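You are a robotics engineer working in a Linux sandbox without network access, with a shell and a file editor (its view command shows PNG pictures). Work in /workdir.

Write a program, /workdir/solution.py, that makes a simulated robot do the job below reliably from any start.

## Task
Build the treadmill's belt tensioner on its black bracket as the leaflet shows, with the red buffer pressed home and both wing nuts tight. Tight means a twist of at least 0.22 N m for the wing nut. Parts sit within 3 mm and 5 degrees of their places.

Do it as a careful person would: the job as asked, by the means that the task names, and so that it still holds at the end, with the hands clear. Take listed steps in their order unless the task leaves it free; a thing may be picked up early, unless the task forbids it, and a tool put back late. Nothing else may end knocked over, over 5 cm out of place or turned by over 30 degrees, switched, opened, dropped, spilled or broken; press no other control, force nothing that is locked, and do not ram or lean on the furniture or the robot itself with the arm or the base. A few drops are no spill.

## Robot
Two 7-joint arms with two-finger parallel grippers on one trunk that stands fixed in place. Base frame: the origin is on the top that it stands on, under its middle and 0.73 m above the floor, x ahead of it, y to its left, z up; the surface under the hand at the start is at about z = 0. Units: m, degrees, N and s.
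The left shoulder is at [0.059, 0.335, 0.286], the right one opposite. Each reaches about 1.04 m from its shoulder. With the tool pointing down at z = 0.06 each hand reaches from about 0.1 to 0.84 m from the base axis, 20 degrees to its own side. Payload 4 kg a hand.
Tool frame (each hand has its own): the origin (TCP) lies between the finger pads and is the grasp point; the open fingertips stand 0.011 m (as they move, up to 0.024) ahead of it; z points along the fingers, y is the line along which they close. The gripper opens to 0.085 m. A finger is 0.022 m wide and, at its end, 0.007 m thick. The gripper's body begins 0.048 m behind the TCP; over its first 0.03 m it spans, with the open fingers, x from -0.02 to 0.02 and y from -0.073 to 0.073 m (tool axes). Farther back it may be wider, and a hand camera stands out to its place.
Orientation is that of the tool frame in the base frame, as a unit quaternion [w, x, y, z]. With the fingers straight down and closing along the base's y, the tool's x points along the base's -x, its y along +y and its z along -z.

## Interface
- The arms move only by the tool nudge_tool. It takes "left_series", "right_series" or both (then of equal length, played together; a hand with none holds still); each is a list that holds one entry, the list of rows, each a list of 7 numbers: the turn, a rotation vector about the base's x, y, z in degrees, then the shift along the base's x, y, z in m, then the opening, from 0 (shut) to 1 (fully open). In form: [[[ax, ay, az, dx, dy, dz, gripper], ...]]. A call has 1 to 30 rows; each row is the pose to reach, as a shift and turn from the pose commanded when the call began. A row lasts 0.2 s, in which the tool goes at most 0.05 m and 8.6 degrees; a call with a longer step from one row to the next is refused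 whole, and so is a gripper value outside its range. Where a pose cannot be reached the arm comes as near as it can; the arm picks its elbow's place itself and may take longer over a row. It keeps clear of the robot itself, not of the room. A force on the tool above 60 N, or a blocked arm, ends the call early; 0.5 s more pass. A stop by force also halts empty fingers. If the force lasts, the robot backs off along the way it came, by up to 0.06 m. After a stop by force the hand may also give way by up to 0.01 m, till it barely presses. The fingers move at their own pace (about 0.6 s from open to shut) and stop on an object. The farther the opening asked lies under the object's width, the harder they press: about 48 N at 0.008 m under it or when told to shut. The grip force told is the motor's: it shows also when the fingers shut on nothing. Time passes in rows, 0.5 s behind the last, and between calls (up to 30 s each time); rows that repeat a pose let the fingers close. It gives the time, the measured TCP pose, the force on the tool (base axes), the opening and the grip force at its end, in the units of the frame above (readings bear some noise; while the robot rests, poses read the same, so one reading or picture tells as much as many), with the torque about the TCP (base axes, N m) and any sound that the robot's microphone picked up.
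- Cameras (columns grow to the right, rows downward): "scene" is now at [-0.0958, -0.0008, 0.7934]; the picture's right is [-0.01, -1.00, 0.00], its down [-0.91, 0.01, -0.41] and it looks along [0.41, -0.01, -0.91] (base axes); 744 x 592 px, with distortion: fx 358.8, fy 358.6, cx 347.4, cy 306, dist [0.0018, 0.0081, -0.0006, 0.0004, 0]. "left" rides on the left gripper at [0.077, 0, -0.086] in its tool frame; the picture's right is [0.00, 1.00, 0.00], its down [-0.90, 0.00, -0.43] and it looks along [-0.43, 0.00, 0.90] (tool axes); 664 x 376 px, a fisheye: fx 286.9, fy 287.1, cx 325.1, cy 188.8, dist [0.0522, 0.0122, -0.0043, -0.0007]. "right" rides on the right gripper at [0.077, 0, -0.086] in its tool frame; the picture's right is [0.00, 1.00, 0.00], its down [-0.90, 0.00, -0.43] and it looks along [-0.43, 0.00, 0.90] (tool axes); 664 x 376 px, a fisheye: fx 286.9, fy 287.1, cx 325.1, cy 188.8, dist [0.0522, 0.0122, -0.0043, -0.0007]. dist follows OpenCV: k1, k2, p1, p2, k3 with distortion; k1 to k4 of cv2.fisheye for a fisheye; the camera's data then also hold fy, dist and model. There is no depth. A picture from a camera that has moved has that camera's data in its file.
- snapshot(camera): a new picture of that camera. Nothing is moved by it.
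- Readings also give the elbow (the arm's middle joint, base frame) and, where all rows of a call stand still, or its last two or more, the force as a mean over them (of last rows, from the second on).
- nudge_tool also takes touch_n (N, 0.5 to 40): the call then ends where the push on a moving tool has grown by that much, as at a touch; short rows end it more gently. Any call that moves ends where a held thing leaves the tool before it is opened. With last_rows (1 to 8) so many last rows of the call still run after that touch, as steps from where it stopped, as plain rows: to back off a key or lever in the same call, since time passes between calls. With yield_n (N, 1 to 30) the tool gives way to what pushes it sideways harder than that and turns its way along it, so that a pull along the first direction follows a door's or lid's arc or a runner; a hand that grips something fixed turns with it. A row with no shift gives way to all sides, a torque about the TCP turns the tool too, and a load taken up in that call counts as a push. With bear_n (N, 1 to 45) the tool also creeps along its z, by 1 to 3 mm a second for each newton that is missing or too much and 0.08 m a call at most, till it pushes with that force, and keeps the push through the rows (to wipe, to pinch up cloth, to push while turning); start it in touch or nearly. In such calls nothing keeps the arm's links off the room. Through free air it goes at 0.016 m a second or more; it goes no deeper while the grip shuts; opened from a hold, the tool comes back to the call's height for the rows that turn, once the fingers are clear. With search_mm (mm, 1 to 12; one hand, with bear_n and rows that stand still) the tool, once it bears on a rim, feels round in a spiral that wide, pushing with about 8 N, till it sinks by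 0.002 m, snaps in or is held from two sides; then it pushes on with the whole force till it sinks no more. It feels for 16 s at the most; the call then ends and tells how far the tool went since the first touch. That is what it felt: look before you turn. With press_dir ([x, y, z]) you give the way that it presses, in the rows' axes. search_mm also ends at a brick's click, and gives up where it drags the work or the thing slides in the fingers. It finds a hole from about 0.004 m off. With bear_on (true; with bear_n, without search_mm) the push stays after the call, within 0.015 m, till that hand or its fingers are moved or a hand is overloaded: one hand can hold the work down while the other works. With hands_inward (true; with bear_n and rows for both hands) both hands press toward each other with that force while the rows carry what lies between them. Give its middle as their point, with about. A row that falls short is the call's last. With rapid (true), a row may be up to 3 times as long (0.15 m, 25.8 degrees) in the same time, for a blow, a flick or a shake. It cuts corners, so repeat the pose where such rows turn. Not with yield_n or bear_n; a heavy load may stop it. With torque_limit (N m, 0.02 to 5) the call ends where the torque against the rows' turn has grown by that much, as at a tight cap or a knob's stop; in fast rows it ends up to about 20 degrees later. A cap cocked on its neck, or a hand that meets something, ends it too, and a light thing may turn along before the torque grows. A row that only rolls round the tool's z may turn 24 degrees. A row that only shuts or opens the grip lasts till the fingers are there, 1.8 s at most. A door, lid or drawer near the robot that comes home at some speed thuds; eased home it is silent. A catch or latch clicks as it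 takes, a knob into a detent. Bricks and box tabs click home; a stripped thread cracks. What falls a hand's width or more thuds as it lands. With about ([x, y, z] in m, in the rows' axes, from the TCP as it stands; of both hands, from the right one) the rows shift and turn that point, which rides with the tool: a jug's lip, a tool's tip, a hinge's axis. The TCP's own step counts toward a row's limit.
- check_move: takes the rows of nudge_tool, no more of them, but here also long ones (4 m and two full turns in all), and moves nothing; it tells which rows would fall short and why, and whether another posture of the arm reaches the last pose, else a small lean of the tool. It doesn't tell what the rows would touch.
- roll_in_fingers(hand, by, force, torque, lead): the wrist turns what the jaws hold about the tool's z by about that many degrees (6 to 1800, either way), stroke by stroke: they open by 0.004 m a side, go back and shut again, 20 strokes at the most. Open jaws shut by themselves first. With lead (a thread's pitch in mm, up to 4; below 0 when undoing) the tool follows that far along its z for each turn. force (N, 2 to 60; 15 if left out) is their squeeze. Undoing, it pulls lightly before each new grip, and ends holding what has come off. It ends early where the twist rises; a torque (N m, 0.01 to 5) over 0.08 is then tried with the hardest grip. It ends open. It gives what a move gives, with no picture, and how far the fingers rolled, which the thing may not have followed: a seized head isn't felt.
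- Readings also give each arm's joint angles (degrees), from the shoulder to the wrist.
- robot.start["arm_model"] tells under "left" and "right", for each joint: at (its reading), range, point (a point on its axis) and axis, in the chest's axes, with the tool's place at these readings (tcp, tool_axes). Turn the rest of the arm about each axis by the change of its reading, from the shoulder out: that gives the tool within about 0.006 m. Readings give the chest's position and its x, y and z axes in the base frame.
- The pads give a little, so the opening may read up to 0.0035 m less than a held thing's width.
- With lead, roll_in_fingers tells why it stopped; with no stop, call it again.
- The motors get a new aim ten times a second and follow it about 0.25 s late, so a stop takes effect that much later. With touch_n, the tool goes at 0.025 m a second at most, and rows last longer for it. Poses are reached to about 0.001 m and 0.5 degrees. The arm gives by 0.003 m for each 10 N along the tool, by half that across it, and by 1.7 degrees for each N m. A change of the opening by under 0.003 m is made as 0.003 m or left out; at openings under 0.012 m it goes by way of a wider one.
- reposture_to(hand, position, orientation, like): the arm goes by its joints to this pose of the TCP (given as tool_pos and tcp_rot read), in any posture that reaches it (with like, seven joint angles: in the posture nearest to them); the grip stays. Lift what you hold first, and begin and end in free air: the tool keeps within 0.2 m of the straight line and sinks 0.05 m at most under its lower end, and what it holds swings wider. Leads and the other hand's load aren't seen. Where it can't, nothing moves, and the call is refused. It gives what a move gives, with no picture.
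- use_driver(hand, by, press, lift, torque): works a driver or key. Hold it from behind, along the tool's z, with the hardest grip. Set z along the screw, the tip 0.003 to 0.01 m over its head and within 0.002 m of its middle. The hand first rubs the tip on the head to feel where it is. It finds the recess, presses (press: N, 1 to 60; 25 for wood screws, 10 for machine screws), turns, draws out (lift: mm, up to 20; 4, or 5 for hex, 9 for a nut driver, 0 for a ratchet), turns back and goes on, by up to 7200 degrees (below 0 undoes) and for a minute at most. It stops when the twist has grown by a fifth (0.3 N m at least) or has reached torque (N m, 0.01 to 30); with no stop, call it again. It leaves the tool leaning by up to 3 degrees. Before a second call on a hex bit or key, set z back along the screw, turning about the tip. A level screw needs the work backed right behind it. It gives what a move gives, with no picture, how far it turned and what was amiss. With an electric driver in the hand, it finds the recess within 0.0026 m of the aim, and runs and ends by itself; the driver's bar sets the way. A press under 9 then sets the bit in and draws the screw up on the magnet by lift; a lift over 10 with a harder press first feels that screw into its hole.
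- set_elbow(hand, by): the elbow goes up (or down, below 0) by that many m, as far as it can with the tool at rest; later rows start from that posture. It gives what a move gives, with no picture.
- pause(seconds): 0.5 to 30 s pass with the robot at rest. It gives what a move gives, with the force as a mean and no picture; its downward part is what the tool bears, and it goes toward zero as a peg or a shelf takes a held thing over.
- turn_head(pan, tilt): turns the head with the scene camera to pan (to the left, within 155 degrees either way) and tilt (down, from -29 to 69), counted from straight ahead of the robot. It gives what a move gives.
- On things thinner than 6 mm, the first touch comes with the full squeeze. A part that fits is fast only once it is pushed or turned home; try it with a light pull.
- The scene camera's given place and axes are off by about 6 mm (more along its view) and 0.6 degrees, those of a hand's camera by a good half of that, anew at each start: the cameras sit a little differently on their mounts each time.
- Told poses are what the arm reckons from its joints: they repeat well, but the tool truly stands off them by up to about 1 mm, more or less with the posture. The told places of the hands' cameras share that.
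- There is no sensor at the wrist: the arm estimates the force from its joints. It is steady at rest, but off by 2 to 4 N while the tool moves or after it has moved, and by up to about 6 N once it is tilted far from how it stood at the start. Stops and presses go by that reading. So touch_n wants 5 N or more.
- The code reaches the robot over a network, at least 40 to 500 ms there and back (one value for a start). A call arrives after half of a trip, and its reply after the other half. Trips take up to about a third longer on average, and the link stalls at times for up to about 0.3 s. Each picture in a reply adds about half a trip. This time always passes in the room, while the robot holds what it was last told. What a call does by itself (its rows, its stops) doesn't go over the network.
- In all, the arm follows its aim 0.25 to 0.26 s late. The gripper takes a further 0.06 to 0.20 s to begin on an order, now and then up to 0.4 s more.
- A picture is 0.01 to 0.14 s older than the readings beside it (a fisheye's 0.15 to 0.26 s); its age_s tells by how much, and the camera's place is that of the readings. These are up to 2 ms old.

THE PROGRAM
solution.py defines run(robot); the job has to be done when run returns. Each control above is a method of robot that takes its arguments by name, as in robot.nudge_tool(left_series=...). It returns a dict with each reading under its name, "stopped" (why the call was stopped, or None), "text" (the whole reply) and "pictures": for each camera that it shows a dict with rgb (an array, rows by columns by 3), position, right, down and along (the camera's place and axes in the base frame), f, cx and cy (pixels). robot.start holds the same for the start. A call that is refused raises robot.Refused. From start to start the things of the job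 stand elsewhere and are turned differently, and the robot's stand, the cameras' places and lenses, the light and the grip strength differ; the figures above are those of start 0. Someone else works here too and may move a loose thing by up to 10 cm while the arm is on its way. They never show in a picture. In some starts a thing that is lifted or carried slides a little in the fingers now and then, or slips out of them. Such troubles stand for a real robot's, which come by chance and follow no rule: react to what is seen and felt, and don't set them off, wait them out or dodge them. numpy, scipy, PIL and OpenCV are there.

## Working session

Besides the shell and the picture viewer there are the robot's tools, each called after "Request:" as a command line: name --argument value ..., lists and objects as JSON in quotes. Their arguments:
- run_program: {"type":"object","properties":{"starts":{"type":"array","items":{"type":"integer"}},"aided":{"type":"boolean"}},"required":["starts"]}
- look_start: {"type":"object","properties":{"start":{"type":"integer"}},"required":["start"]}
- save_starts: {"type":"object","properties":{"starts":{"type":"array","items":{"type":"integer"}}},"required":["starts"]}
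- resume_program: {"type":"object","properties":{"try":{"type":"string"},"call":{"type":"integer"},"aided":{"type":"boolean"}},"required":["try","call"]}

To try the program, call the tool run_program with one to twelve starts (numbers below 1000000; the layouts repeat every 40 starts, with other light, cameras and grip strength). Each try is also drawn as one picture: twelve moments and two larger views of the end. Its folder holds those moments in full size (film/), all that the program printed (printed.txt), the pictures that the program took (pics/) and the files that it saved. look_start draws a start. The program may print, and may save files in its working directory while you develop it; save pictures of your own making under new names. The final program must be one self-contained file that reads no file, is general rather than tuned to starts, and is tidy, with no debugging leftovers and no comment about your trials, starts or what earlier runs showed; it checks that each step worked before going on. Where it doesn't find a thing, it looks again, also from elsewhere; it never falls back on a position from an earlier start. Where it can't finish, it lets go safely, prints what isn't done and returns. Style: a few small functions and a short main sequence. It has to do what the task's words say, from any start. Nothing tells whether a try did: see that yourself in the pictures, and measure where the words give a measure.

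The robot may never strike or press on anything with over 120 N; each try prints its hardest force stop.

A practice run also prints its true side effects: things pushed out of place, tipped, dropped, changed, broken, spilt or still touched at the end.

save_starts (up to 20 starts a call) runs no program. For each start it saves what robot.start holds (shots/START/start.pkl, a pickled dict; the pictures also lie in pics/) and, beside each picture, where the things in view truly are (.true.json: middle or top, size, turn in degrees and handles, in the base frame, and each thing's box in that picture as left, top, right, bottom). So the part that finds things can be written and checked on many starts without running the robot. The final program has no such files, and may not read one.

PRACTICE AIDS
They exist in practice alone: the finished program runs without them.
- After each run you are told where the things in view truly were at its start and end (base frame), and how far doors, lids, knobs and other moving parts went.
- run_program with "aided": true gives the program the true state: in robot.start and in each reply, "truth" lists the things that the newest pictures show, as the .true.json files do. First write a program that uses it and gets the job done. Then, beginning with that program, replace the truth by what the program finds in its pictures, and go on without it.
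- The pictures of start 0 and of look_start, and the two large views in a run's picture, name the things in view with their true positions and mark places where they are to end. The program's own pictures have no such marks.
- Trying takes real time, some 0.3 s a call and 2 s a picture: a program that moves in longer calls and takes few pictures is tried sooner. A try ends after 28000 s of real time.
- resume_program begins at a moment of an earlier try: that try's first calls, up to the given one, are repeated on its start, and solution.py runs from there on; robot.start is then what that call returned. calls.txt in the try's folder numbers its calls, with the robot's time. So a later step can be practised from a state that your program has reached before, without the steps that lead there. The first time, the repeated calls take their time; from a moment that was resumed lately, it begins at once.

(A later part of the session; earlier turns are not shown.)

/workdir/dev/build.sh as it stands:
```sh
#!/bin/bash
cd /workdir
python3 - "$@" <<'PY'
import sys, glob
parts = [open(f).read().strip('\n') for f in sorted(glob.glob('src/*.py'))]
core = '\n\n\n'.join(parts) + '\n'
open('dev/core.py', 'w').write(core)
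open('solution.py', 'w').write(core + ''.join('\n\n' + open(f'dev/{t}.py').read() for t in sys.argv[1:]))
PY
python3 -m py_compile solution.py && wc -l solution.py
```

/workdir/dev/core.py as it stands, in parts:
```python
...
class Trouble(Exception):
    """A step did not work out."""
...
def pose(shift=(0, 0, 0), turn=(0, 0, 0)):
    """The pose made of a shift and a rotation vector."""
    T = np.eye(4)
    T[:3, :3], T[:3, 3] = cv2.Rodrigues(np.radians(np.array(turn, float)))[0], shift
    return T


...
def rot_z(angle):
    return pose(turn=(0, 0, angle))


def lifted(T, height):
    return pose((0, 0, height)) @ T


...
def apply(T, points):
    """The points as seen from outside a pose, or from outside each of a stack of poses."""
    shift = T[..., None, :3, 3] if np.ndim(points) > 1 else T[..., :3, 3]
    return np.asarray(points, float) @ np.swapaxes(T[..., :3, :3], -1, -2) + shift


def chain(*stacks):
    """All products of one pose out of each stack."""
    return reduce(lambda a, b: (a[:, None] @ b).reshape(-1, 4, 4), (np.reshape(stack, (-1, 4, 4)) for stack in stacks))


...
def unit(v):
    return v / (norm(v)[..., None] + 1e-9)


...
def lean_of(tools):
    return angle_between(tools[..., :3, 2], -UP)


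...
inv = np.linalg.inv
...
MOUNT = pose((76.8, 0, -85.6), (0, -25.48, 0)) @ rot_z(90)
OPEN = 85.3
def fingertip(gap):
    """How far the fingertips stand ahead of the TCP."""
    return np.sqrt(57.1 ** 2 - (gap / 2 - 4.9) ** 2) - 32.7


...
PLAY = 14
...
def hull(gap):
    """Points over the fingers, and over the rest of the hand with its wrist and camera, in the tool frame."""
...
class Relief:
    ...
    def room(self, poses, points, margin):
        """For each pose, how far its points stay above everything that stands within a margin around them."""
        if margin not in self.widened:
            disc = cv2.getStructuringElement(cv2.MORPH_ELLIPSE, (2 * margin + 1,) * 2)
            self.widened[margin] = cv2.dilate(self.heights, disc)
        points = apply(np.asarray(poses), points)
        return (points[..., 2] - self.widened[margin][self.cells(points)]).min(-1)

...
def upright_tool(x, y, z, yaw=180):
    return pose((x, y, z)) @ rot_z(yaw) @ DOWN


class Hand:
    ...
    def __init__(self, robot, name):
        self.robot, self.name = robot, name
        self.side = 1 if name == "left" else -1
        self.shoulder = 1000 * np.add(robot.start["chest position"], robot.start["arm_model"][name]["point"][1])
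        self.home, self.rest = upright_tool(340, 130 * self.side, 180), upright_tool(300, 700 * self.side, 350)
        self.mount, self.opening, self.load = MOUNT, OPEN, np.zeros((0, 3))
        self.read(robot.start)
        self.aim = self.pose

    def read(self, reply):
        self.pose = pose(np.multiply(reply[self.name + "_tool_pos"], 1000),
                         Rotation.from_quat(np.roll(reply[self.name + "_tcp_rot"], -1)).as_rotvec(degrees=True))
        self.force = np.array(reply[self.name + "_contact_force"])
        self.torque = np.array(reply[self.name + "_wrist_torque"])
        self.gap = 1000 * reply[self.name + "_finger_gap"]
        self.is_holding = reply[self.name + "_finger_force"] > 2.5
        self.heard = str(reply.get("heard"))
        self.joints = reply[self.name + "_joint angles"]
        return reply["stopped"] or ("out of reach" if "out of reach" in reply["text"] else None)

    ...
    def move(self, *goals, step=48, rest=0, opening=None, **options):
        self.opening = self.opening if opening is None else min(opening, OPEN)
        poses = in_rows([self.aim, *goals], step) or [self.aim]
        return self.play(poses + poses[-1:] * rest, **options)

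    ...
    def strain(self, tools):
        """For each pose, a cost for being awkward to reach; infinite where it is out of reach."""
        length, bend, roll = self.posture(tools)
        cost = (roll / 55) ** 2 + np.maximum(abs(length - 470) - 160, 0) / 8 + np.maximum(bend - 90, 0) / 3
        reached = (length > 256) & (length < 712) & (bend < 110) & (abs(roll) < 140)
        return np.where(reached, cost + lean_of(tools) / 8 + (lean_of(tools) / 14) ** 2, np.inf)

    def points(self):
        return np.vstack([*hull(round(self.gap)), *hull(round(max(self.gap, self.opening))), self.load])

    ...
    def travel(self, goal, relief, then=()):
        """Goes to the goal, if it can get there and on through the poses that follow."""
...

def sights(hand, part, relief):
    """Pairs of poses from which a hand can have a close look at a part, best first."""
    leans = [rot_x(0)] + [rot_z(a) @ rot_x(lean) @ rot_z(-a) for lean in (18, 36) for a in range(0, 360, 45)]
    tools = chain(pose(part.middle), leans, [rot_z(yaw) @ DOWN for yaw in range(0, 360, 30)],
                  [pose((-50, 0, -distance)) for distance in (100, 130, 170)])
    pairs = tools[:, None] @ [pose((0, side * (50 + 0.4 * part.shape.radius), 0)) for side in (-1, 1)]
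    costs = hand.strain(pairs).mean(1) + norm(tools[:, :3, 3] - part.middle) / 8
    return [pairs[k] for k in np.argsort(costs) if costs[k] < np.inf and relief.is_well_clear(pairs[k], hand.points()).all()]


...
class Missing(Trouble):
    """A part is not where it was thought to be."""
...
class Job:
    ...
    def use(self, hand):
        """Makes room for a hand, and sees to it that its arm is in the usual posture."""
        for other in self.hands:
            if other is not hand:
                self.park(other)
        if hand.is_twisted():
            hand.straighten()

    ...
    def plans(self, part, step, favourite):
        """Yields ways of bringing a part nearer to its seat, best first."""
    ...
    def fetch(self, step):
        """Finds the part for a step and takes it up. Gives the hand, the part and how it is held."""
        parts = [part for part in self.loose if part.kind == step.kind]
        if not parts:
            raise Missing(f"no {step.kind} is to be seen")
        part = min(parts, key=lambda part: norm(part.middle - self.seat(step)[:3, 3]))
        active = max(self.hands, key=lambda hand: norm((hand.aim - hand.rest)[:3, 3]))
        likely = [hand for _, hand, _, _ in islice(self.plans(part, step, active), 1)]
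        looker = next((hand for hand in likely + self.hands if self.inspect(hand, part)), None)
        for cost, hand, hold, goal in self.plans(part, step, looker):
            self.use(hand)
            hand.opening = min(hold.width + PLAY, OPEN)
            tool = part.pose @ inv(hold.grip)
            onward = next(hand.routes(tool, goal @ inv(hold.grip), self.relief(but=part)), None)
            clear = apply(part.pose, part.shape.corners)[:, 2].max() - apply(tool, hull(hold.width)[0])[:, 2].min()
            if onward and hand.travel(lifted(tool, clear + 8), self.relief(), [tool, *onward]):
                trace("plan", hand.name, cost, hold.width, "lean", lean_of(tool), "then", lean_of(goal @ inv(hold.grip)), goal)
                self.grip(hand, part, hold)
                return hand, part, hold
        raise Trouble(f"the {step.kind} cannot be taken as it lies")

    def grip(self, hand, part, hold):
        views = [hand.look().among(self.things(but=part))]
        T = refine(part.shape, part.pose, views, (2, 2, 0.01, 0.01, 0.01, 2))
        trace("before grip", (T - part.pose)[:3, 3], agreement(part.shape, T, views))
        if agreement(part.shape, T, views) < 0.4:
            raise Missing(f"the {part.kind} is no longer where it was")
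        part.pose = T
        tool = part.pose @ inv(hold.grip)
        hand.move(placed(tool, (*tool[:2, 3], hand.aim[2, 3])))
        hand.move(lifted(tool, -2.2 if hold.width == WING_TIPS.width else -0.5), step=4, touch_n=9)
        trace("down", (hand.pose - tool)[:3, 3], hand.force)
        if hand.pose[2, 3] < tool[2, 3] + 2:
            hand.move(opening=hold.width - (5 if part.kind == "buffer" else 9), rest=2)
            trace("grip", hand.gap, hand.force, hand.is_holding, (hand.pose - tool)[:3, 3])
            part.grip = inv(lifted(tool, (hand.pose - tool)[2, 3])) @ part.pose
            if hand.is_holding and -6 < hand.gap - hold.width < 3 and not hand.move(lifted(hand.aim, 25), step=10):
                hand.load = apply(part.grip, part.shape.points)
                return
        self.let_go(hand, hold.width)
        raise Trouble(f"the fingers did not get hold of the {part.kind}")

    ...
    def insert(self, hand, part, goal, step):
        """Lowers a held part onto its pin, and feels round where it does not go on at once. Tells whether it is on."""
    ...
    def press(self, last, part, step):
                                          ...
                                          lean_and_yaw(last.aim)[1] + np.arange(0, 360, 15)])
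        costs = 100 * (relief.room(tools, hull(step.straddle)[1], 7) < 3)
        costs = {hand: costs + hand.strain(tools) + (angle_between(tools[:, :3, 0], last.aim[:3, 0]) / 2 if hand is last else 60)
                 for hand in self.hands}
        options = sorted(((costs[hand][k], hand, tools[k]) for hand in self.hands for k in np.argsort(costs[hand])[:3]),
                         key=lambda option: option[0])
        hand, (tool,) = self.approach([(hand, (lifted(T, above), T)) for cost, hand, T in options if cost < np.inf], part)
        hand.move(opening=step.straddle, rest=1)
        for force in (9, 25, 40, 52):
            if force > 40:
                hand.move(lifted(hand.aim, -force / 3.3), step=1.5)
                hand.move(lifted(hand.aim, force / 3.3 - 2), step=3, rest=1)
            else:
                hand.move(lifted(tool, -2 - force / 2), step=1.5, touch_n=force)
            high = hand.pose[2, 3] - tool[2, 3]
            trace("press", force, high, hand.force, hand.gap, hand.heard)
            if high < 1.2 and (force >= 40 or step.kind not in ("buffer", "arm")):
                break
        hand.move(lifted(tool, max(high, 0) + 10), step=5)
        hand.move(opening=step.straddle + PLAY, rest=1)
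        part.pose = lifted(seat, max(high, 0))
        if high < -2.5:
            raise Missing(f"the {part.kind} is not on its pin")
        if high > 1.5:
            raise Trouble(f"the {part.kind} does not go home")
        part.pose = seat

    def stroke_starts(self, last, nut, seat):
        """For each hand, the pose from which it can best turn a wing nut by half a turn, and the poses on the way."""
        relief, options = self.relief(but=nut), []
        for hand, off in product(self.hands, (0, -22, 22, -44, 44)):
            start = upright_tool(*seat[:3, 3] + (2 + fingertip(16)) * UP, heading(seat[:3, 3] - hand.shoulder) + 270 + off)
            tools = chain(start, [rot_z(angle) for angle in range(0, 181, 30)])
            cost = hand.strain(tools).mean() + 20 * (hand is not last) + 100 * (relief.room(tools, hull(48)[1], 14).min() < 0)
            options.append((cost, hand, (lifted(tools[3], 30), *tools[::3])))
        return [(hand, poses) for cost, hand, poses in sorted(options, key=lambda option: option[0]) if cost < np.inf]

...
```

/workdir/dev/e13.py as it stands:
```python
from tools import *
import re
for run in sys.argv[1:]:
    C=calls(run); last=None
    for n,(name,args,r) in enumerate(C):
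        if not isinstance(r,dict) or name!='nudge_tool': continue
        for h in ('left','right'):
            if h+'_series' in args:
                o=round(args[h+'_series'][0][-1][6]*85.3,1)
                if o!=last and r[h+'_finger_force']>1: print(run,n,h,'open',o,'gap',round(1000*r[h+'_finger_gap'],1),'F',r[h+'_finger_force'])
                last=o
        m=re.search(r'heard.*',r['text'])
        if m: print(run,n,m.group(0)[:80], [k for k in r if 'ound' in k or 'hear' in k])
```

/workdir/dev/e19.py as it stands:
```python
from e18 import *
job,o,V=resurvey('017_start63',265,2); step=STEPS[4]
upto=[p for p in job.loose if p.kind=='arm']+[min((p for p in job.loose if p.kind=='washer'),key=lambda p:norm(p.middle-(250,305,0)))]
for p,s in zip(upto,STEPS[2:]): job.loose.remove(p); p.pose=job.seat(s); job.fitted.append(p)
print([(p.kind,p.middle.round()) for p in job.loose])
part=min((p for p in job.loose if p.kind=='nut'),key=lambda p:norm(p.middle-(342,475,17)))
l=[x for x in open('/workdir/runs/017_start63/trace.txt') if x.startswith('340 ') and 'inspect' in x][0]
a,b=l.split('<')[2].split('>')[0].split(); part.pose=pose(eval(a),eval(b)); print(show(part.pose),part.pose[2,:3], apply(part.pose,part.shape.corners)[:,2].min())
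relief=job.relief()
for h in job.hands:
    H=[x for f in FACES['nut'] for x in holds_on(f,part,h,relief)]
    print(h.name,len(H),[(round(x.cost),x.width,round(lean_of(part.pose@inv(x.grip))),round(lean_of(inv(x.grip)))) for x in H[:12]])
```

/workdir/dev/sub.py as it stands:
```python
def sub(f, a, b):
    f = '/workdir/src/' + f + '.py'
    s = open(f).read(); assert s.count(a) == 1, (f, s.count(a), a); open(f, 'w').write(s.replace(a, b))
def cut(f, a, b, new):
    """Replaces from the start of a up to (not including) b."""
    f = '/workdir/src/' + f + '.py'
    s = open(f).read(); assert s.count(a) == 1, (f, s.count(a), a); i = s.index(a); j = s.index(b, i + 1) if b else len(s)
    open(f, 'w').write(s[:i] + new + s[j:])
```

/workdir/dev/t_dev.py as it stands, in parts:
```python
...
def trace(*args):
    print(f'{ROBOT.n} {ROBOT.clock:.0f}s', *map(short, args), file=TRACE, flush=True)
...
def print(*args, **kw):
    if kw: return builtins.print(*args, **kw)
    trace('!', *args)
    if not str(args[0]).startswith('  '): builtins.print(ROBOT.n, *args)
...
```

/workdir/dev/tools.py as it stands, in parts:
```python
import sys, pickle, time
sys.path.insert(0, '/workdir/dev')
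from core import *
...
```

```bash
cd /workdir && for s in 42 50 51 63; do grep -B9 "FITTED buffer" runs/017_start$s/trace.txt | grep -E "peck|push|press" | cut -c1-70 | tr '\n' '|'; echo; done; for s in 42 50 51 63; do grep -B14 "FITTED arm" runs/017_start$s/trace.txt | grep -E "base|peck|push|press" | cut -d' ' -f3- | cut -c1-60 | tr '\n' '|'; echo; done; dev/py e13.py 017_start42 017_start50 017_start51 017_start63 017_start54| grep heard
```

```text
125 243s peck 0.0,0.0 -0.6,-0.0,1.7 0.9,-0.8,0.7 16.00|130 251s press 9 2.53 0.9,-0.1,-0.8 0.00 None|131 253s press 25 2.53 1.0,0.1,0.3 0.00 None|132 256s press 40 1.23 1.0,-0.2,1.5 0.00 snap|134 261s press 52 1.13 0.6,-0.5,5.4 0.00 None|
81 164s peck 0.0,0.0 -0.1,-0.7,2.2 -0.3,0.3,0.2 15.40|82 165s push -0.2,-0.7,2.0 0.4,-2.2,7.0 15.40|87 174s press 9 2.28 -0.9,1.1,-0.6 0.00 None|88 176s press 25 2.18 -1.0,0.4,0.7 0.00 None|89 180s press 40 0.98 0.4,1.5,-1.0 0.00 snap|
79 153s peck 0.0,0.0 -0.1,-0.8,21.1 1.9,-0.3,2.0 15.80|81 156s peck 0.9,0.0 0.5,-0.5,21.7 1.6,-1.4,1.0 15.80|83 158s peck 0.5,0.8 0.5,0.9,22.6 1.4,-1.1,3.0 15.80|85 161s peck -0.4,0.8 -1.0,0.8,22.5 0.8,-1.1,2.1 15.80|87 164s peck -0.9,0.0 -0.5,-0.6,21.8 0.8,-1.2,1.3 15.80|89 168s peck -0.5,-0.8 -0.2,-0.8,1.8 1.4,-2.6,2.4 15.80|94 176s press 9 2.45 1.2,-2.6,2.1 0.00 None|95 179s press 25 1.15 1.1,-1.8,1.6 0.00 snap|96 182s press 40 1.05 0.8,-2.3,2.1 0.00 None|
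205 377s peck 0.0,0.0 -0.4,0.3,2.6 -2.0,0.9,1.4 14.70|206 378s push -0.3,0.3,2.4 -2.9,1.0,9.9 14.70|207 379s push -0.2,0.2,2.1 -3.3,1.2,19.1 14.70|215 398s press 9 2.69 -1.2,0.6,3.2 0.00 None|216 402s press 25 2.59 -1.6,-0.4,2.8 0.00 None|217 406s press 40 1.39 -1.0,-0.8,1.9 0.00 snap|219 411s press 52 1.29 -2.0,-0.5,4.0 0.00 None|
base <0.8,0.3,-0.2 0.0,-0.0,0.1> 0.75|peck 0.0,0.0 0.4,0.7,14.6 -0.6,0.6,-3.1 36.10|peck 0.9,0.0 0.9,-0.2,15.1 1.4,0.7,-3.3 36.10|peck 0.5,0.8 0.5,1.0,13.7 0.4,-1.0,-2.8 36.10|peck -0.4,0.8 -0.5,1.0,12.9 0.4,-0.1,-3.4 36.10|peck -0.9,0.0 -1.0,-0.0,9.5 1.0,-0.2,-4.1 36.10|push -0.9,0.2,5.3 -0.3,2.7,14.8 36.10|push -1.1,-0.1,0.4 -1.6,3.4,15.7 36.10|press 9 1.72 1.1,-0.7,-0.2 21.60 None|press 25 1.22 0.8,-1.4,1.1 21.60 None|press 40 1.22 0.7,0.5,1.7 21.60 None|press 52 1.02 2.5,0.6,6.0 21.60 None|
base <0.9,0.1,-0.0 -0.0,-0.0,-0.3> 0.69|peck 0.0,0.0 0.3,0.0,9.8 0.2,0.0,-0.8 35.80|push 0.3,-0.1,4.5 -2.1,3.7,15.5 35.80|push 0.5,-0.4,1.4 -2.7,3.1,20.4 35.80|press 9 2.80 -1.7,-0.2,2.9 21.80 None|press 25 0.20 -0.3,1.1,3.3 21.80 None|press 40 0.20 -1.8,2.1,4.3 21.80 None|
base <0.0,0.5,-0.1 0.0,-0.0,0.2> 0.73|peck 0.0,0.0 0.2,0.3,12.1 1.7,-2.4,-0.7 36.00|peck 0.9,0.0 0.2,0.2,12.0 0.7,-2.6,-1.0 36.00|peck 0.5,0.8 0.1,0.5,12.0 1.3,-2.3,-1.2 36.00|peck -0.4,0.8 -0.6,0.6,11.8 2.4,-2.7,-0.4 36.00|peck -0.9,0.0 -0.6,0.2,11.5 3.4,-2.0,-0.7 36.00|push -0.4,0.3,7.6 0.6,-5.9,16.5 36.00|push -0.6,0.6,5.6 -0.9,-8.2,27.8 36.00|press 9 8.42 1.8,-2.9,2.4 21.50 None|press 25 7.32 1.7,-1.1,3.7 21.50 None|press 40 0.92 0.8,-2.2,3.0 21.50 None|
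base <-0.7,0.3,0.1 0.0,0.0,0.0> 0.70|peck 0.0,0.0 -0.3,-0.8,12.3 -1.0,0.7,-1.7 36.00|peck 0.9,0.0 0.9,-0.5,0.0 -0.7,1.2,-1.1 36.00|press 9 0.84 -0.4,1.3,3.7 21.60 None|press 25 0.74 -3.0,-7.6,23.8 22.10 None|press 40 0.64 -3.8,-11.4,34.7 22.10 None|
017_start42 132 heard: snap ['heard']
017_start50 89 heard: snap ['heard']
017_start51 95 heard: snap ['heard']
017_start63 217 heard: snap ['heard']
017_start63 237 heard: thud ['heard']
```

```bash
cd /workdir && cat > /tmp/p4.py <<'EOF'
import sys; sys.path.insert(0,'/workdir/dev')
from sub import *
sub('g_hand','''        self.heard = str(reply.get("heard"))
''','''        self.heard += reply.get("heard") or ""
''')
sub('g_hand','''self.mount, self.opening, self.load = MOUNT, OPEN, np.zeros((0, 3))''','''self.mount, self.opening, self.load, self.heard = MOUNT, OPEN, np.zeros((0, 3)), ""''')
sub('g_hand','''*hull(round(max(self.gap, self.opening)))''','''*hull(round(self.opening))''')
sub('i_plan','''def sights(''','''def shoves(hand, part, relief):
    """Yields ways of pushing a part to a freer place with the shut fingers, as (cost, hand, first pose, last pose)."""
    for way, turn, lean, length in product(range(0, 360, 20), (90, -90), (0, 20, -20), (25, 45)):
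        frame = pose(part.middle) @ rot_z(way)
        ahead, aside, _ = apply(inv(frame) @ part.pose, part.shape.points).T
        steps = [pose(share * length * frame[:3, 0]) for share in np.linspace(0, 1, 8)]
        behind = pose((ahead[abs(aside) < 16].min() - 12, 0, 0), (lean, 0, 0))
        tools = chain(steps, frame @ behind @ upright_tool(0, 0, fingertip(0), turn))
        drop = relief.room(tools, hull(0)[0], 2).min() - 1.5
        tools, places = lifted(tools, -drop), chain(steps[2:], part.pose)
        floors = relief.room(places, part.shape.points, 0)
        if drop > 0 and floors.min() > -1.5 and floors[-1] < 3 and relief.room(tools, hull(0)[1], 14).min() > 3:
            crowded = sum(relief.room(places[-1], part.shape.points, margin) < -1.5 for margin in (4, 7, 14, 30))
            yield hand.strain(tools).max() + 15 * crowded + length / 10, hand, tools[0], tools[-1]


def sights(''')
sub('j_job','''        raise Trouble(f"the {step.kind} cannot be taken as it lies")
''','''        self.shove(part)
        raise Trouble(f"the {step.kind} could not be taken as it lay")

    def shove(self, part):
        """Pushes a part a little way with the shut fingers, to where there is more room for taking it."""
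        ways = [way for hand in self.hands for way in shoves(hand, part, self.relief(but=part)) if way[0] < np.inf]
        for cost, hand, first, last in sorted(ways, key=lambda way: way[0])[:12:2]:
            self.use(hand)
            hand.opening = 0
            if hand.travel(lifted(first, 2 * part.shape.radius), self.relief(), [first, last]):
                trace("shove", hand.name, cost, first, last)
                if not hand.move(first, step=4, touch_n=9):
                    hand.move(last, step=4, touch_n=12)
                way = (hand.aim - first)[:3, 3] * (1, 1, 0)
                part.pose = pose(way - 4 * unit(way)) @ part.pose
                back = pose(-3 * unit(way)) @ hand.aim
                hand.move(back, lifted(back, 2 * part.shape.radius), step=10)
                return
''')
cut('j_job','''        for force in (9, 25, 40, 52):''','''    def stroke_starts''','''        for force in (9, 25, 40, 52):
            if force > 40:
                hand.move(lifted(hand.aim, -force / 3.3), step=1.5)
                hand.move(lifted(hand.aim, force / 3.3 - 2), step=3, rest=1)
            else:
                hand.move(lifted(tool, -2 - force / 2), step=1.5, touch_n=force)
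            high = hand.pose[2, 3] - tool[2, 3]
            trace("press", force, high, hand.force, hand.gap, hand.heard)
            if part.kind == "buffer":
                is_home = "snap" in last.heard + hand.heard
            else:
                is_home = high < (1.8 if force >= 40 else 0.8 - 9 * (part.kind == "arm"))
            if is_home or high < -2.5:
                break
        hand.move(lifted(tool, max(high, 0) + 10), step=5)
        hand.move(opening=step.straddle + PLAY, rest=1)
        part.pose = seat if is_home else lifted(seat, max(high, 0))
        if high < -2.5 or not is_home:
            raise Missing(f"the {part.kind} is not at home on its pin")

''')
sub('j_job','''            trace("grip",''','''            hand.heard = ""
            trace("grip",''')
EOF
python3 /tmp/p4.py; dev/build.sh t_log t_dev; cat >> dev/e19.py <<'EOF'
t0=time.time(); W=sorted([w for h in job.hands for w in shoves(h,part,job.relief(but=part))],key=lambda w:w[0]); print(time.time()-t0,len(W))
for c,h,a,b in W[:6]: print(round(c),h.name,a[:3,3],b[:3,3],lean_of(a))
p0=part.pose; way=(W[0][3]-W[0][2])[:3,3]; part.pose=pose(way-4*unit(way))@p0
print([(round(c),h.name,round(lean_of(part.pose@inv(x.grip))),round(lean_of(g@inv(x.grip)))) for c,h,x,g in islice(job.plans(part,step,job.hands[0]),6)])
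EOF
dev/py e19.py | tail -9
```

```text
1471 solution.py
left 0 []
1.0580856800079346 312
3 left [336.2  506.48  34.73] [340.54 481.86  34.73] 0.0036237034220402906
3 left [346.96 504.98  34.73] [342.62 480.36  34.73] 0.0036237034220402906
4 left [314.66 485.06  34.72] [338.16 476.51  34.72] 0.0036237034220402906
5 left [317.09 475.22  34.72] [342.09 475.22  34.72] 0.0036237034220402906
6 left [314.66 485.06  34.72] [356.95 469.67  34.72] 0.0036237034220402906
7 left [318.91 466.91  34.72] [342.4  475.46  34.72] 0.0036237034220402906
[(120, 'left', 31, 33), (128, 'left', 41, 23), (129, 'left', 11, 53), (133, 'left', 41, 23), (139, 'left', 1, 63), (145, 'left', 1, 63)]
```

Request:
run_program --starts '[42,50,51,54,63,75]' --aided true

```text
start 42: the program crashed; ended at 98 s after 48 calls; force stops 0; side effects: tn bush is still touched; picture: runs/018_start42/film.png
truly, at the start (base frame, m): pivot bush middle [0.122, 0.01, 0.011], turned -103.0 degrees; swing arm middle [0.302, 0.349, 0.046], turned -144.0 degrees; thick washer middle [0.38, 0.2, 0.019], turned -90.0 degrees; axle spacer middle [0.243, -0.11, 0.015], turned -101.0 degrees; ball bearing middle [0.22, -0.17, 0.022], turned -90.0 degrees; idler pulley middle [0.099, -0.138, 0.014], turned 43.0 degrees; ball bearing middle [0.385, -0.17, 0.022], turned -90.0 degrees; thick washer middle [0.38, -0.095, 0.019], turned -90.0 degrees; belt guide middle [0.133, -0.242, 0.009], turned 35.0 degrees; stop buffer middle [0.171, 0.284, 0.016], turned -107.0 degrees; wing nut middle [0.37, 0.095, 0.019], turned -90.0 degrees; wing nut middle [0.419, -0.023, 0.017], turned 178.0 degrees; peg tin middle [0.61, -0.16, 0.02], turned -90.0 degrees; peg middle [0.59, -0.25, 0.008], turned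 -6.0 degrees; tensioner leaflet middle [0.6, 0.25, 0.133], turned -90.0 degrees; tensioner parts board middle [0.335, 0.05, 0.011], turned -90.0 degrees
truly, at the end (base frame, m): pivot bush middle [0.249, 0.106, 0.097], turned -126.0 degrees; swing arm middle [0.302, 0.349, 0.046], turned -144.0 degrees; thick washer middle [0.38, 0.2, 0.019], turned -90.0 degrees; axle spacer middle [0.243, -0.11, 0.015], turned -101.0 degrees; ball bearing middle [0.22, -0.17, 0.022], turned -90.0 degrees; idler pulley middle [0.099, -0.138, 0.014], turned 43.0 degrees; ball bearing middle [0.385, -0.17, 0.022], turned -90.0 degrees; thick washer middle [0.38, -0.095, 0.019], turned -90.0 degrees; belt guide middle [0.133, -0.242, 0.009], turned 35.0 degrees; stop buffer middle [0.171, 0.284, 0.016], turned -107.0 degrees; wing nut middle [0.37, 0.095, 0.019], turned -90.0 degrees; wing nut middle [0.419, -0.023, 0.017], turned 178.0 degrees; tensioner bracket middle [0.25, 0.05, 0.035], turned -90.0 degrees; tensioner parts board middle [0.335, 0.05, 0.011], turned -90.0 degrees; tensioner leaflet middle [0.6, 0.25, 0.133], turned -90.0 degrees; serviette middle [0.09, -0.723, 0.017], its own corners [[0.093, -0.654, 0.003], [0.021, -0.71, 0.001], [0.07, -0.859, 0.001], [0.17, -0.72, 0.001]], 34% lying open
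Traceback (most recent call last):
  File "solution.py", line 1470, in run
    try: plain_run(ROBOT)
         ~~~~~~~~~^^^^^^^
  File "solution.py", line 1416, in run
    all(job.install(step) for step in STEPS)
    ~~~^^^^^^^^^^^^^^^^^^^^^^^^^^^^^^^^^^^^^
  File "solution.py", line 1416, in <genexpr>
    all(job.install(step) for step in STEPS)
        ~~~~~~~~~~~^^^^^^
  File "solution.py", line 1397, in install
    if self.deliver(hand, part, hold, step):
       ~~~~~~~~~~~~^^^^^^^^^^^^^^^^^^^^^^^^
  File "solution.py", line 1295, in deliver
    goal = self.hover(hand, part, hold, goal, step if goals.on_seat else None)
  File "solution.py", line 1246, in hover
    part.grip = fit_held(part, views, hand.gap / hold.width)
                ~~~~~~~~^^^^^^^^^^^^^^^^^^^^^^^^^^^^^^^^^^^^
  File "solution.py", line 804, in fit_held
    trace("held", part.kind, inv(part.grip) @ firm, firmness, inv(part.grip) @ slid, quality, grip=part.grip, squeeze=squeeze)
    ~~~~~^^^^^^^^^^^^^^^^^^^^^^^^^^^^^^^^^^^^^^^^^^^^^^^^^^^^^^^^^^^^^^^^^^^^^^^^^^^^^^^^^^^^^^^^^^^^^^^^^^^^^^^^^^^^^^^^^^^^^
TypeError: trace() got an unexpected keyword argument 'grip'

start 50: the program crashed; ended at 108 s after 50 calls; force stops 0; side effects: tn bush is still touched; picture: runs/018_start50/film.png
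truly, at the start (base frame, m): pivot bush middle [0.108, 0.058, 0.011], turned -82.0 degrees; swing arm middle [0.227, 0.22, 0.05], turned -54.0 degrees; thick washer middle [0.33, 0.15, 0.019], turned -90.0 degrees; axle spacer middle [0.118, -0.02, 0.006], turned -161.0 degrees; ball bearing middle [0.17, -0.22, 0.022], turned -90.0 degrees; idler pulley middle [0.249, -0.187, 0.023], turned 113.0 degrees; ball bearing middle [0.335, -0.22, 0.022], turned -90.0 degrees; thick washer middle [0.33, -0.145, 0.019], turned -90.0 degrees; belt guide middle [0.023, -0.202, 0.031], turned -168.0 degrees; stop buffer middle [0.135, 0.252, 0.021], turned -45.0 degrees; wing nut middle [0.352, 0.093, 0.017], turned -164.0 degrees; wing nut middle [0.343, -0.095, 0.017], turned -36.0 degrees; tensioner leaflet middle [0.55, 0.2, 0.133], turned -90.0 degrees; peg tin middle [0.56, -0.21, 0.02], turned -90.0 degrees; tensioner parts board middle [0.285, 0.0, 0.011], turned -90.0 degrees; peg middle [0.54, -0.3, 0.008], turned -6.0 degrees
truly, at the end (base frame, m): pivot bush middle [0.199, 0.056, 0.097], turned -136.0 degrees; swing arm middle [0.227, 0.22, 0.05], turned -54.0 degrees; thick washer middle [0.33, 0.15, 0.019], turned -90.0 degrees; axle spacer middle [0.118, -0.02, 0.006], turned -161.0 degrees; ball bearing middle [0.17, -0.22, 0.022], turned -90.0 degrees; idler pulley middle [0.249, -0.187, 0.023], turned 113.0 degrees; ball bearing middle [0.335, -0.22, 0.022], turned -90.0 degrees; thick washer middle [0.33, -0.145, 0.019], turned -90.0 degrees; belt guide middle [0.023, -0.202, 0.031], turned -168.0 degrees; stop buffer middle [0.135, 0.252, 0.021], turned -45.0 degrees; wing nut middle [0.352, 0.093, 0.017], turned -164.0 degrees; wing nut middle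 [0.343, -0.095, 0.017], turned -36.0 degrees; tensioner bracket middle [0.2, 0.0, 0.035], turned -90.0 degrees; tensioner parts board middle [0.285, 0.0, 0.011], turned -90.0 degrees; tensioner leaflet middle [0.55, 0.2, 0.133], turned -90.0 degrees; teal t-shirt middle [0.482, -0.678, 0.022], its own corners (two of the hem, then the upper outer ends) [[0.524, -0.698, 0.001], [0.489, -0.664, 0.022], [0.566, -0.745, 0.003], [0.514, -0.604, 0.001]], the middle of its top edge [0.382, -0.756, 0.004], 24% lying open
Traceback (most recent call last):
  File "solution.py", line 1470, in run
    try: plain_run(ROBOT)
         ~~~~~~~~~^^^^^^^
  File "solution.py", line 1416, in run
    all(job.install(step) for step in STEPS)
    ~~~^^^^^^^^^^^^^^^^^^^^^^^^^^^^^^^^^^^^^
  File "solution.py", line 1416, in <genexpr>
    all(job.install(step) for step in STEPS)
        ~~~~~~~~~~~^^^^^^
  File "solution.py", line 1397, in install
    if self.deliver(hand, part, hold, step):
       ~~~~~~~~~~~~^^^^^^^^^^^^^^^^^^^^^^^^
  File "solution.py", line 1295, in deliver
    goal = self.hover(hand, part, hold, goal, step if goals.on_seat else None)
  File "solution.py", line 1246, in hover
    part.grip = fit_held(part, views, hand.gap / hold.width)
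                ~~~~~~~~^^^^^^^^^^^^^^^^^^^^^^^^^^^^^^^^^^^^
  File "solution.py", line 804, in fit_held
    trace("held", part.kind, inv(part.grip) @ firm, firmness, inv(part.grip) @ slid, quality, grip=part.grip, squeeze=squeeze)
    ~~~~~^^^^^^^^^^^^^^^^^^^^^^^^^^^^^^^^^^^^^^^^^^^^^^^^^^^^^^^^^^^^^^^^^^^^^^^^^^^^^^^^^^^^^^^^^^^^^^^^^^^^^^^^^^^^^^^^^^^^^
TypeError: trace() got an unexpected keyword argument 'grip'

start 51: the program crashed; ended at 184 s after 92 calls; force stops 0; side effects: tn bush is still touched; picture: runs/018_start51/film.png
truly, at the start (base frame, m): pivot bush middle [0.165, 0.171, 0.015], turned -2.0 degrees; swing arm middle [0.3, 0.262, 0.054], turned -90.0 degrees; thick washer middle [0.38, 0.2, 0.019], turned -90.0 degrees; axle spacer middle [0.154, 0.106, 0.006], turned -2.0 degrees; ball bearing middle [0.22, -0.17, 0.022], turned -90.0 degrees; idler pulley middle [0.152, -0.052, 0.018], turned -180.0 degrees; ball bearing middle [0.385, -0.17, 0.022], turned -90.0 degrees; thick washer middle [0.38, -0.095, 0.019], turned -90.0 degrees; belt guide middle [0.317, -0.186, 0.04], turned 6.0 degrees; stop buffer middle [0.151, 0.279, 0.012], turned -12.0 degrees; wing nut middle [0.351, 0.269, 0.017], turned 53.0 degrees; wing nut middle [0.338, -0.008, 0.017], turned 176.0 degrees; tensioner parts board middle [0.335, 0.05, 0.011], turned -90.0 degrees; tensioner bracket middle [0.25, 0.05, 0.035], turned -90.0 degrees; tensioner leaflet middle [0.604, 0.241, 0.133], turned -91.0 degrees; peg tin middle [0.61, -0.16, 0.02], turned -90.0 degrees
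truly, at the end (base frame, m): pivot bush middle [0.251, 0.104, 0.097], turned 55.0 degrees; swing arm middle [0.3, 0.262, 0.054], turned -90.0 degrees; thick washer middle [0.38, 0.2, 0.019], turned -90.0 degrees; axle spacer middle [0.154, 0.106, 0.006], turned -2.0 degrees; ball bearing middle [0.22, -0.17, 0.022], turned -90.0 degrees; idler pulley middle [0.152, -0.052, 0.018], turned -180.0 degrees; ball bearing middle [0.385, -0.17, 0.022], turned -90.0 degrees; thick washer middle [0.38, -0.095, 0.019], turned -90.0 degrees; belt guide middle [0.317, -0.186, 0.04], turned 6.0 degrees; stop buffer middle [0.151, 0.279, 0.012], turned -12.0 degrees; wing nut middle [0.35, 0.267, 0.017], turned 53.0 degrees; wing nut middle [0.336, -0.008, 0.017], turned 176.0 degrees; tensioner bracket middle [0.25, 0.05, 0.035], turned -90.0 degrees; tensioner parts board middle [0.335, 0.05, 0.011], turned -90.0 degrees; tensioner leaflet middle [0.604, 0.241, 0.133], turned -91.0 degrees
46 bush: the right hand was stopped on its way
Traceback (most recent call last):
  File "solution.py", line 1470, in run
    try: plain_run(ROBOT)
         ~~~~~~~~~^^^^^^^
  File "solution.py", line 1416, in run
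    all(job.install(step) for step in STEPS)
    ~~~^^^^^^^^^^^^^^^^^^^^^^^^^^^^^^^^^^^^^
  File "solution.py", line 1416, in <genexpr>
    all(job.install(step) for step in STEPS)
        ~~~~~~~~~~~^^^^^^
  File "solution.py", line 1397, in install
    if self.deliver(hand, part, hold, step):
       ~~~~~~~~~~~~^^^^^^^^^^^^^^^^^^^^^^^^
  File "solution.py", line 1295, in deliver
    goal = self.hover(hand, part, hold, goal, step if goals.on_seat else None)
  File "solution.py", line 1246, in hover
    part.grip = fit_held(part, views, hand.gap / hold.width)
                ~~~~~~~~^^^^^^^^^^^^^^^^^^^^^^^^^^^^^^^^^^^^
  File "solution.py", line 804, in fit_held
    trace("held", part.kind, inv(part.grip) @ firm, firmness, inv(part.grip) @ slid, quality, grip=part.grip, squeeze=squeeze)
    ~~~~~^^^^^^^^^^^^^^^^^^^^^^^^^^^^^^^^^^^^^^^^^^^^^^^^^^^^^^^^^^^^^^^^^^^^^^^^^^^^^^^^^^^^^^^^^^^^^^^^^^^^^^^^^^^^^^^^^^^^^
TypeError: trace() got an unexpected keyword argument 'grip'

start 54: the program crashed; ended at 103 s after 47 calls; force stops 0; side effects: tn bush is still touched; picture: runs/018_start54/film.png
truly, at the start (base frame, m): pivot bush middle [0.178, 0.223, 0.017], turned -159.0 degrees; swing arm middle [0.31, 0.155, 0.054], turned -170.0 degrees; thick washer middle [0.38, 0.05, 0.019], turned -90.0 degrees; axle spacer middle [0.163, -0.017, 0.008], turned 91.0 degrees; ball bearing middle [0.22, -0.32, 0.022], turned -90.0 degrees; idler pulley middle [0.292, -0.3, 0.023], turned 135.0 degrees; ball bearing middle [0.385, -0.32, 0.022], turned -90.0 degrees; thick washer middle [0.38, -0.245, 0.019], turned -90.0 degrees; belt guide middle [0.208, -0.451, 0.009], turned -121.0 degrees; stop buffer middle [0.155, 0.063, 0.012], turned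 51.0 degrees; wing nut middle [0.325, -0.076, 0.017], turned 70.0 degrees; wing nut middle [0.447, -0.316, 0.017], turned -127.0 degrees; tensioner leaflet middle [0.6, 0.1, 0.133], turned -90.0 degrees; tensioner parts board middle [0.335, -0.1, 0.011], turned -90.0 degrees; tensioner bracket middle [0.25, -0.1, 0.035], turned -90.0 degrees; peg tin middle [0.61, -0.31, 0.02], turned -90.0 degrees
truly, at the end (base frame, m): pivot bush middle [0.379, -0.097, 0.045], turned -43.0 degrees; swing arm middle [0.31, 0.155, 0.054], turned -170.0 degrees; thick washer middle [0.38, 0.05, 0.019], turned -90.0 degrees; axle spacer middle [0.163, -0.017, 0.008], turned 91.0 degrees; ball bearing middle [0.22, -0.32, 0.022], turned -90.0 degrees; idler pulley middle [0.292, -0.3, 0.023], turned 135.0 degrees; ball bearing middle [0.385, -0.32, 0.022], turned -90.0 degrees; thick washer middle [0.38, -0.245, 0.019], turned -90.0 degrees; belt guide middle [0.208, -0.451, 0.009], turned 79.0 degrees; stop buffer middle [0.155, 0.063, 0.012], turned 51.0 degrees; wing nut middle [0.325, -0.076, 0.017], turned 70.0 degrees; wing nut middle [0.447, -0.316, 0.017], turned -127.0 degrees; tensioner parts board middle [0.335, -0.1, 0.011], turned -90.0 degrees; tensioner bracket middle [0.25, -0.1, 0.035], turned -90.0 degrees; tensioner leaflet middle [0.6, 0.1, 0.133], turned -90.0 degrees; peg tin middle [0.61, -0.31, 0.02], turned -90.0 degrees
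Traceback (most recent call last):
  File "solution.py", line 1470, in run
    try: plain_run(ROBOT)
         ~~~~~~~~~^^^^^^^
  File "solution.py", line 1416, in run
    all(job.install(step) for step in STEPS)
    ~~~^^^^^^^^^^^^^^^^^^^^^^^^^^^^^^^^^^^^^
  File "solution.py", line 1416, in <genexpr>
    all(job.install(step) for step in STEPS)
        ~~~~~~~~~~~^^^^^^
  File "solution.py", line 1397, in install
    if self.deliver(hand, part, hold, step):
       ~~~~~~~~~~~~^^^^^^^^^^^^^^^^^^^^^^^^
  File "solution.py", line 1295, in deliver
    goal = self.hover(hand, part, hold, goal, step if goals.on_seat else None)
  File "solution.py", line 1246, in hover
    part.grip = fit_held(part, views, hand.gap / hold.width)
                ~~~~~~~~^^^^^^^^^^^^^^^^^^^^^^^^^^^^^^^^^^^^
  File "solution.py", line 804, in fit_held
    trace("held", part.kind, inv(part.grip) @ firm, firmness, inv(part.grip) @ slid, quality, grip=part.grip, squeeze=squeeze)
    ~~~~~^^^^^^^^^^^^^^^^^^^^^^^^^^^^^^^^^^^^^^^^^^^^^^^^^^^^^^^^^^^^^^^^^^^^^^^^^^^^^^^^^^^^^^^^^^^^^^^^^^^^^^^^^^^^^^^^^^^^^
TypeError: trace() got an unexpected keyword argument 'grip'

start 63: the program crashed; ended at 98 s after 48 calls; force stops 0; side effects: tn bush is still touched; picture: runs/018_start63/film.png
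truly, at the start (base frame, m): pivot bush middle [0.235, 0.49, 0.02], turned 92.0 degrees; swing arm middle [0.125, 0.474, 0.042], turned 26.0 degrees; thick washer middle [0.38, 0.4, 0.019], turned -90.0 degrees; axle spacer middle [0.17, 0.266, 0.01], turned -2.0 degrees; ball bearing middle [0.22, 0.03, 0.022], turned -90.0 degrees; idler pulley middle [0.1, 0.197, 0.014], turned -105.0 degrees; ball bearing middle [0.385, 0.03, 0.022], turned -90.0 degrees; thick washer middle [0.38, 0.105, 0.019], turned -90.0 degrees; belt guide middle [0.103, 0.035, 0.031], turned 9.0 degrees; stop buffer middle [0.291, 0.466, 0.021], turned 23.0 degrees; wing nut middle [0.344, 0.473, 0.017], turned 133.0 degrees; wing nut middle [0.459, 0.207, 0.017], turned -109.0 degrees; tensioner leaflet middle [0.6, 0.45, 0.133], turned -90.0 degrees; tensioner parts board middle [0.335, 0.25, 0.011], turned -90.0 degrees; tensioner bracket middle [0.25, 0.25, 0.035], turned -90.0 degrees; peg tin middle [0.61, 0.04, 0.02], turned -90.0 degrees
truly, at the end (base frame, m): pivot bush middle [0.25, 0.304, 0.097], turned 55.0 degrees; swing arm middle [0.125, 0.474, 0.042], turned 26.0 degrees; thick washer middle [0.38, 0.4, 0.019], turned -90.0 degrees; axle spacer middle [0.17, 0.266, 0.01], turned -2.0 degrees; ball bearing middle [0.22, 0.03, 0.022], turned -90.0 degrees; idler pulley middle [0.1, 0.197, 0.014], turned -105.0 degrees; ball bearing middle [0.385, 0.03, 0.022], turned -90.0 degrees; thick washer middle [0.38, 0.105, 0.019], turned -90.0 degrees; belt guide middle [0.103, 0.035, 0.031], turned 9.0 degrees; stop buffer middle [0.291, 0.466, 0.021], turned 23.0 degrees; wing nut middle [0.342, 0.474, 0.017], turned 133.0 degrees; wing nut middle [0.458, 0.204, 0.017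], turned -109.0 degrees; tensioner bracket middle [0.25, 0.25, 0.035], turned -90.0 degrees; tensioner parts board middle [0.335, 0.25, 0.011], turned -90.0 degrees; tensioner leaflet middle [0.6, 0.45, 0.133], turned -90.0 degrees; serviette middle [0.09, -0.523, 0.017], its own corners [[0.093, -0.454, 0.003], [0.021, -0.51, 0.001], [0.07, -0.659, 0.001], [0.17, -0.52, 0.001]], 34% lying open
Traceback (most recent call last):
  File "solution.py", line 1470, in run
    try: plain_run(ROBOT)
         ~~~~~~~~~^^^^^^^
  File "solution.py", line 1416, in run
    all(job.install(step) for step in STEPS)
    ~~~^^^^^^^^^^^^^^^^^^^^^^^^^^^^^^^^^^^^^
  File "solution.py", line 1416, in <genexpr>
    all(job.install(step) for step in STEPS)
        ~~~~~~~~~~~^^^^^^
  File "solution.py", line 1397, in install
    if self.deliver(hand, part, hold, step):
       ~~~~~~~~~~~~^^^^^^^^^^^^^^^^^^^^^^^^
  File "solution.py", line 1295, in deliver
    goal = self.hover(hand, part, hold, goal, step if goals.on_seat else None)
  File "solution.py", line 1246, in hover
    part.grip = fit_held(part, views, hand.gap / hold.width)
                ~~~~~~~~^^^^^^^^^^^^^^^^^^^^^^^^^^^^^^^^^^^^
  File "solution.py", line 804, in fit_held
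    trace("held", part.kind, inv(part.grip) @ firm, firmness, inv(part.grip) @ slid, quality, grip=part.grip, squeeze=squeeze)
    ~~~~~^^^^^^^^^^^^^^^^^^^^^^^^^^^^^^^^^^^^^^^^^^^^^^^^^^^^^^^^^^^^^^^^^^^^^^^^^^^^^^^^^^^^^^^^^^^^^^^^^^^^^^^^^^^^^^^^^^^^^
TypeError: trace() got an unexpected keyword argument 'grip'

start 75: the program crashed; ended at 104 s after 50 calls; force stops 0; side effects: tn bush is still touched; picture: runs/018_start75/film.png
truly, at the start (base frame, m): pivot bush middle [0.194, 0.222, 0.02], turned -177.0 degrees; swing arm middle [0.3, 0.357, 0.046], turned 176.0 degrees; thick washer middle [0.38, 0.2, 0.019], turned -90.0 degrees; axle spacer middle [0.22, -0.105, 0.023], turned -90.0 degrees; ball bearing middle [0.22, -0.17, 0.022], turned -90.0 degrees; idler pulley middle [0.119, -0.061, 0.014], turned -82.0 degrees; ball bearing middle [0.385, -0.17, 0.022], turned -90.0 degrees; thick washer middle [0.38, -0.095, 0.019], turned -90.0 degrees; belt guide middle [0.336, -0.187, 0.04], turned -169.0 degrees; stop buffer middle [0.158, 0.147, 0.012], turned 88.0 degrees; wing nut middle [0.462, 0.065, 0.017], turned 4.0 degrees; wing nut middle [0.353, -0.264, 0.017], turned 167.0 degrees; tensioner leaflet middle [0.6, 0.25, 0.133], turned -90.0 degrees; peg tin middle [0.61, -0.16, 0.02], turned -90.0 degrees; tensioner parts board middle [0.335, 0.05, 0.011], turned -90.0 degrees; peg middle [0.59, -0.25, 0.008], turned -6.0 degrees
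truly, at the end (base frame, m): pivot bush middle [0.251, 0.105, 0.097], turned 173.0 degrees; swing arm middle [0.3, 0.357, 0.046], turned 176.0 degrees; thick washer middle [0.38, 0.2, 0.019], turned -90.0 degrees; axle spacer middle [0.22, -0.105, 0.023], turned -90.0 degrees; ball bearing middle [0.22, -0.17, 0.022], turned -90.0 degrees; idler pulley middle [0.119, -0.061, 0.014], turned -82.0 degrees; ball bearing middle [0.385, -0.17, 0.022], turned -90.0 degrees; thick washer middle [0.38, -0.095, 0.019], turned -90.0 degrees; belt guide middle [0.336, -0.187, 0.04], turned -169.0 degrees; stop buffer middle [0.158, 0.147, 0.012], turned 88.0 degrees; wing nut middle [0.46, 0.065, 0.017], turned 4.0 degrees; wing nut middle [0.351, -0.264, 0.017], turned 167.0 degrees; tensioner bracket middle [0.25, 0.05, 0.035], turned -90.0 degrees; tensioner parts board middle [0.335, 0.05, 0.011], turned -90.0 degrees; tensioner leaflet middle [0.6, 0.25, 0.133], turned -90.0 degrees
Traceback (most recent call last):
  File "solution.py", line 1470, in run
    try: plain_run(ROBOT)
         ~~~~~~~~~^^^^^^^
  File "solution.py", line 1416, in run
    all(job.install(step) for step in STEPS)
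    ~~~^^^^^^^^^^^^^^^^^^^^^^^^^^^^^^^^^^^^^
  File "solution.py", line 1416, in <genexpr>
    all(job.install(step) for step in STEPS)
        ~~~~~~~~~~~^^^^^^
  File "solution.py", line 1397, in install
    if self.deliver(hand, part, hold, step):
       ~~~~~~~~~~~~^^^^^^^^^^^^^^^^^^^^^^^^
  File "solution.py", line 1295, in deliver
    goal = self.hover(hand, part, hold, goal, step if goals.on_seat else None)
  File "solution.py", line 1246, in hover
    part.grip = fit_held(part, views, hand.gap / hold.width)
                ~~~~~~~~^^^^^^^^^^^^^^^^^^^^^^^^^^^^^^^^^^^^
  File "solution.py", line 804, in fit_held
    trace("held", part.kind, inv(part.grip) @ firm, firmness, inv(part.grip) @ slid, quality, grip=part.grip, squeeze=squeeze)
    ~~~~~^^^^^^^^^^^^^^^^^^^^^^^^^^^^^^^^^^^^^^^^^^^^^^^^^^^^^^^^^^^^^^^^^^^^^^^^^^^^^^^^^^^^^^^^^^^^^^^^^^^^^^^^^^^^^^^^^^^^^
TypeError: trace() got an unexpected keyword argument 'grip'
```

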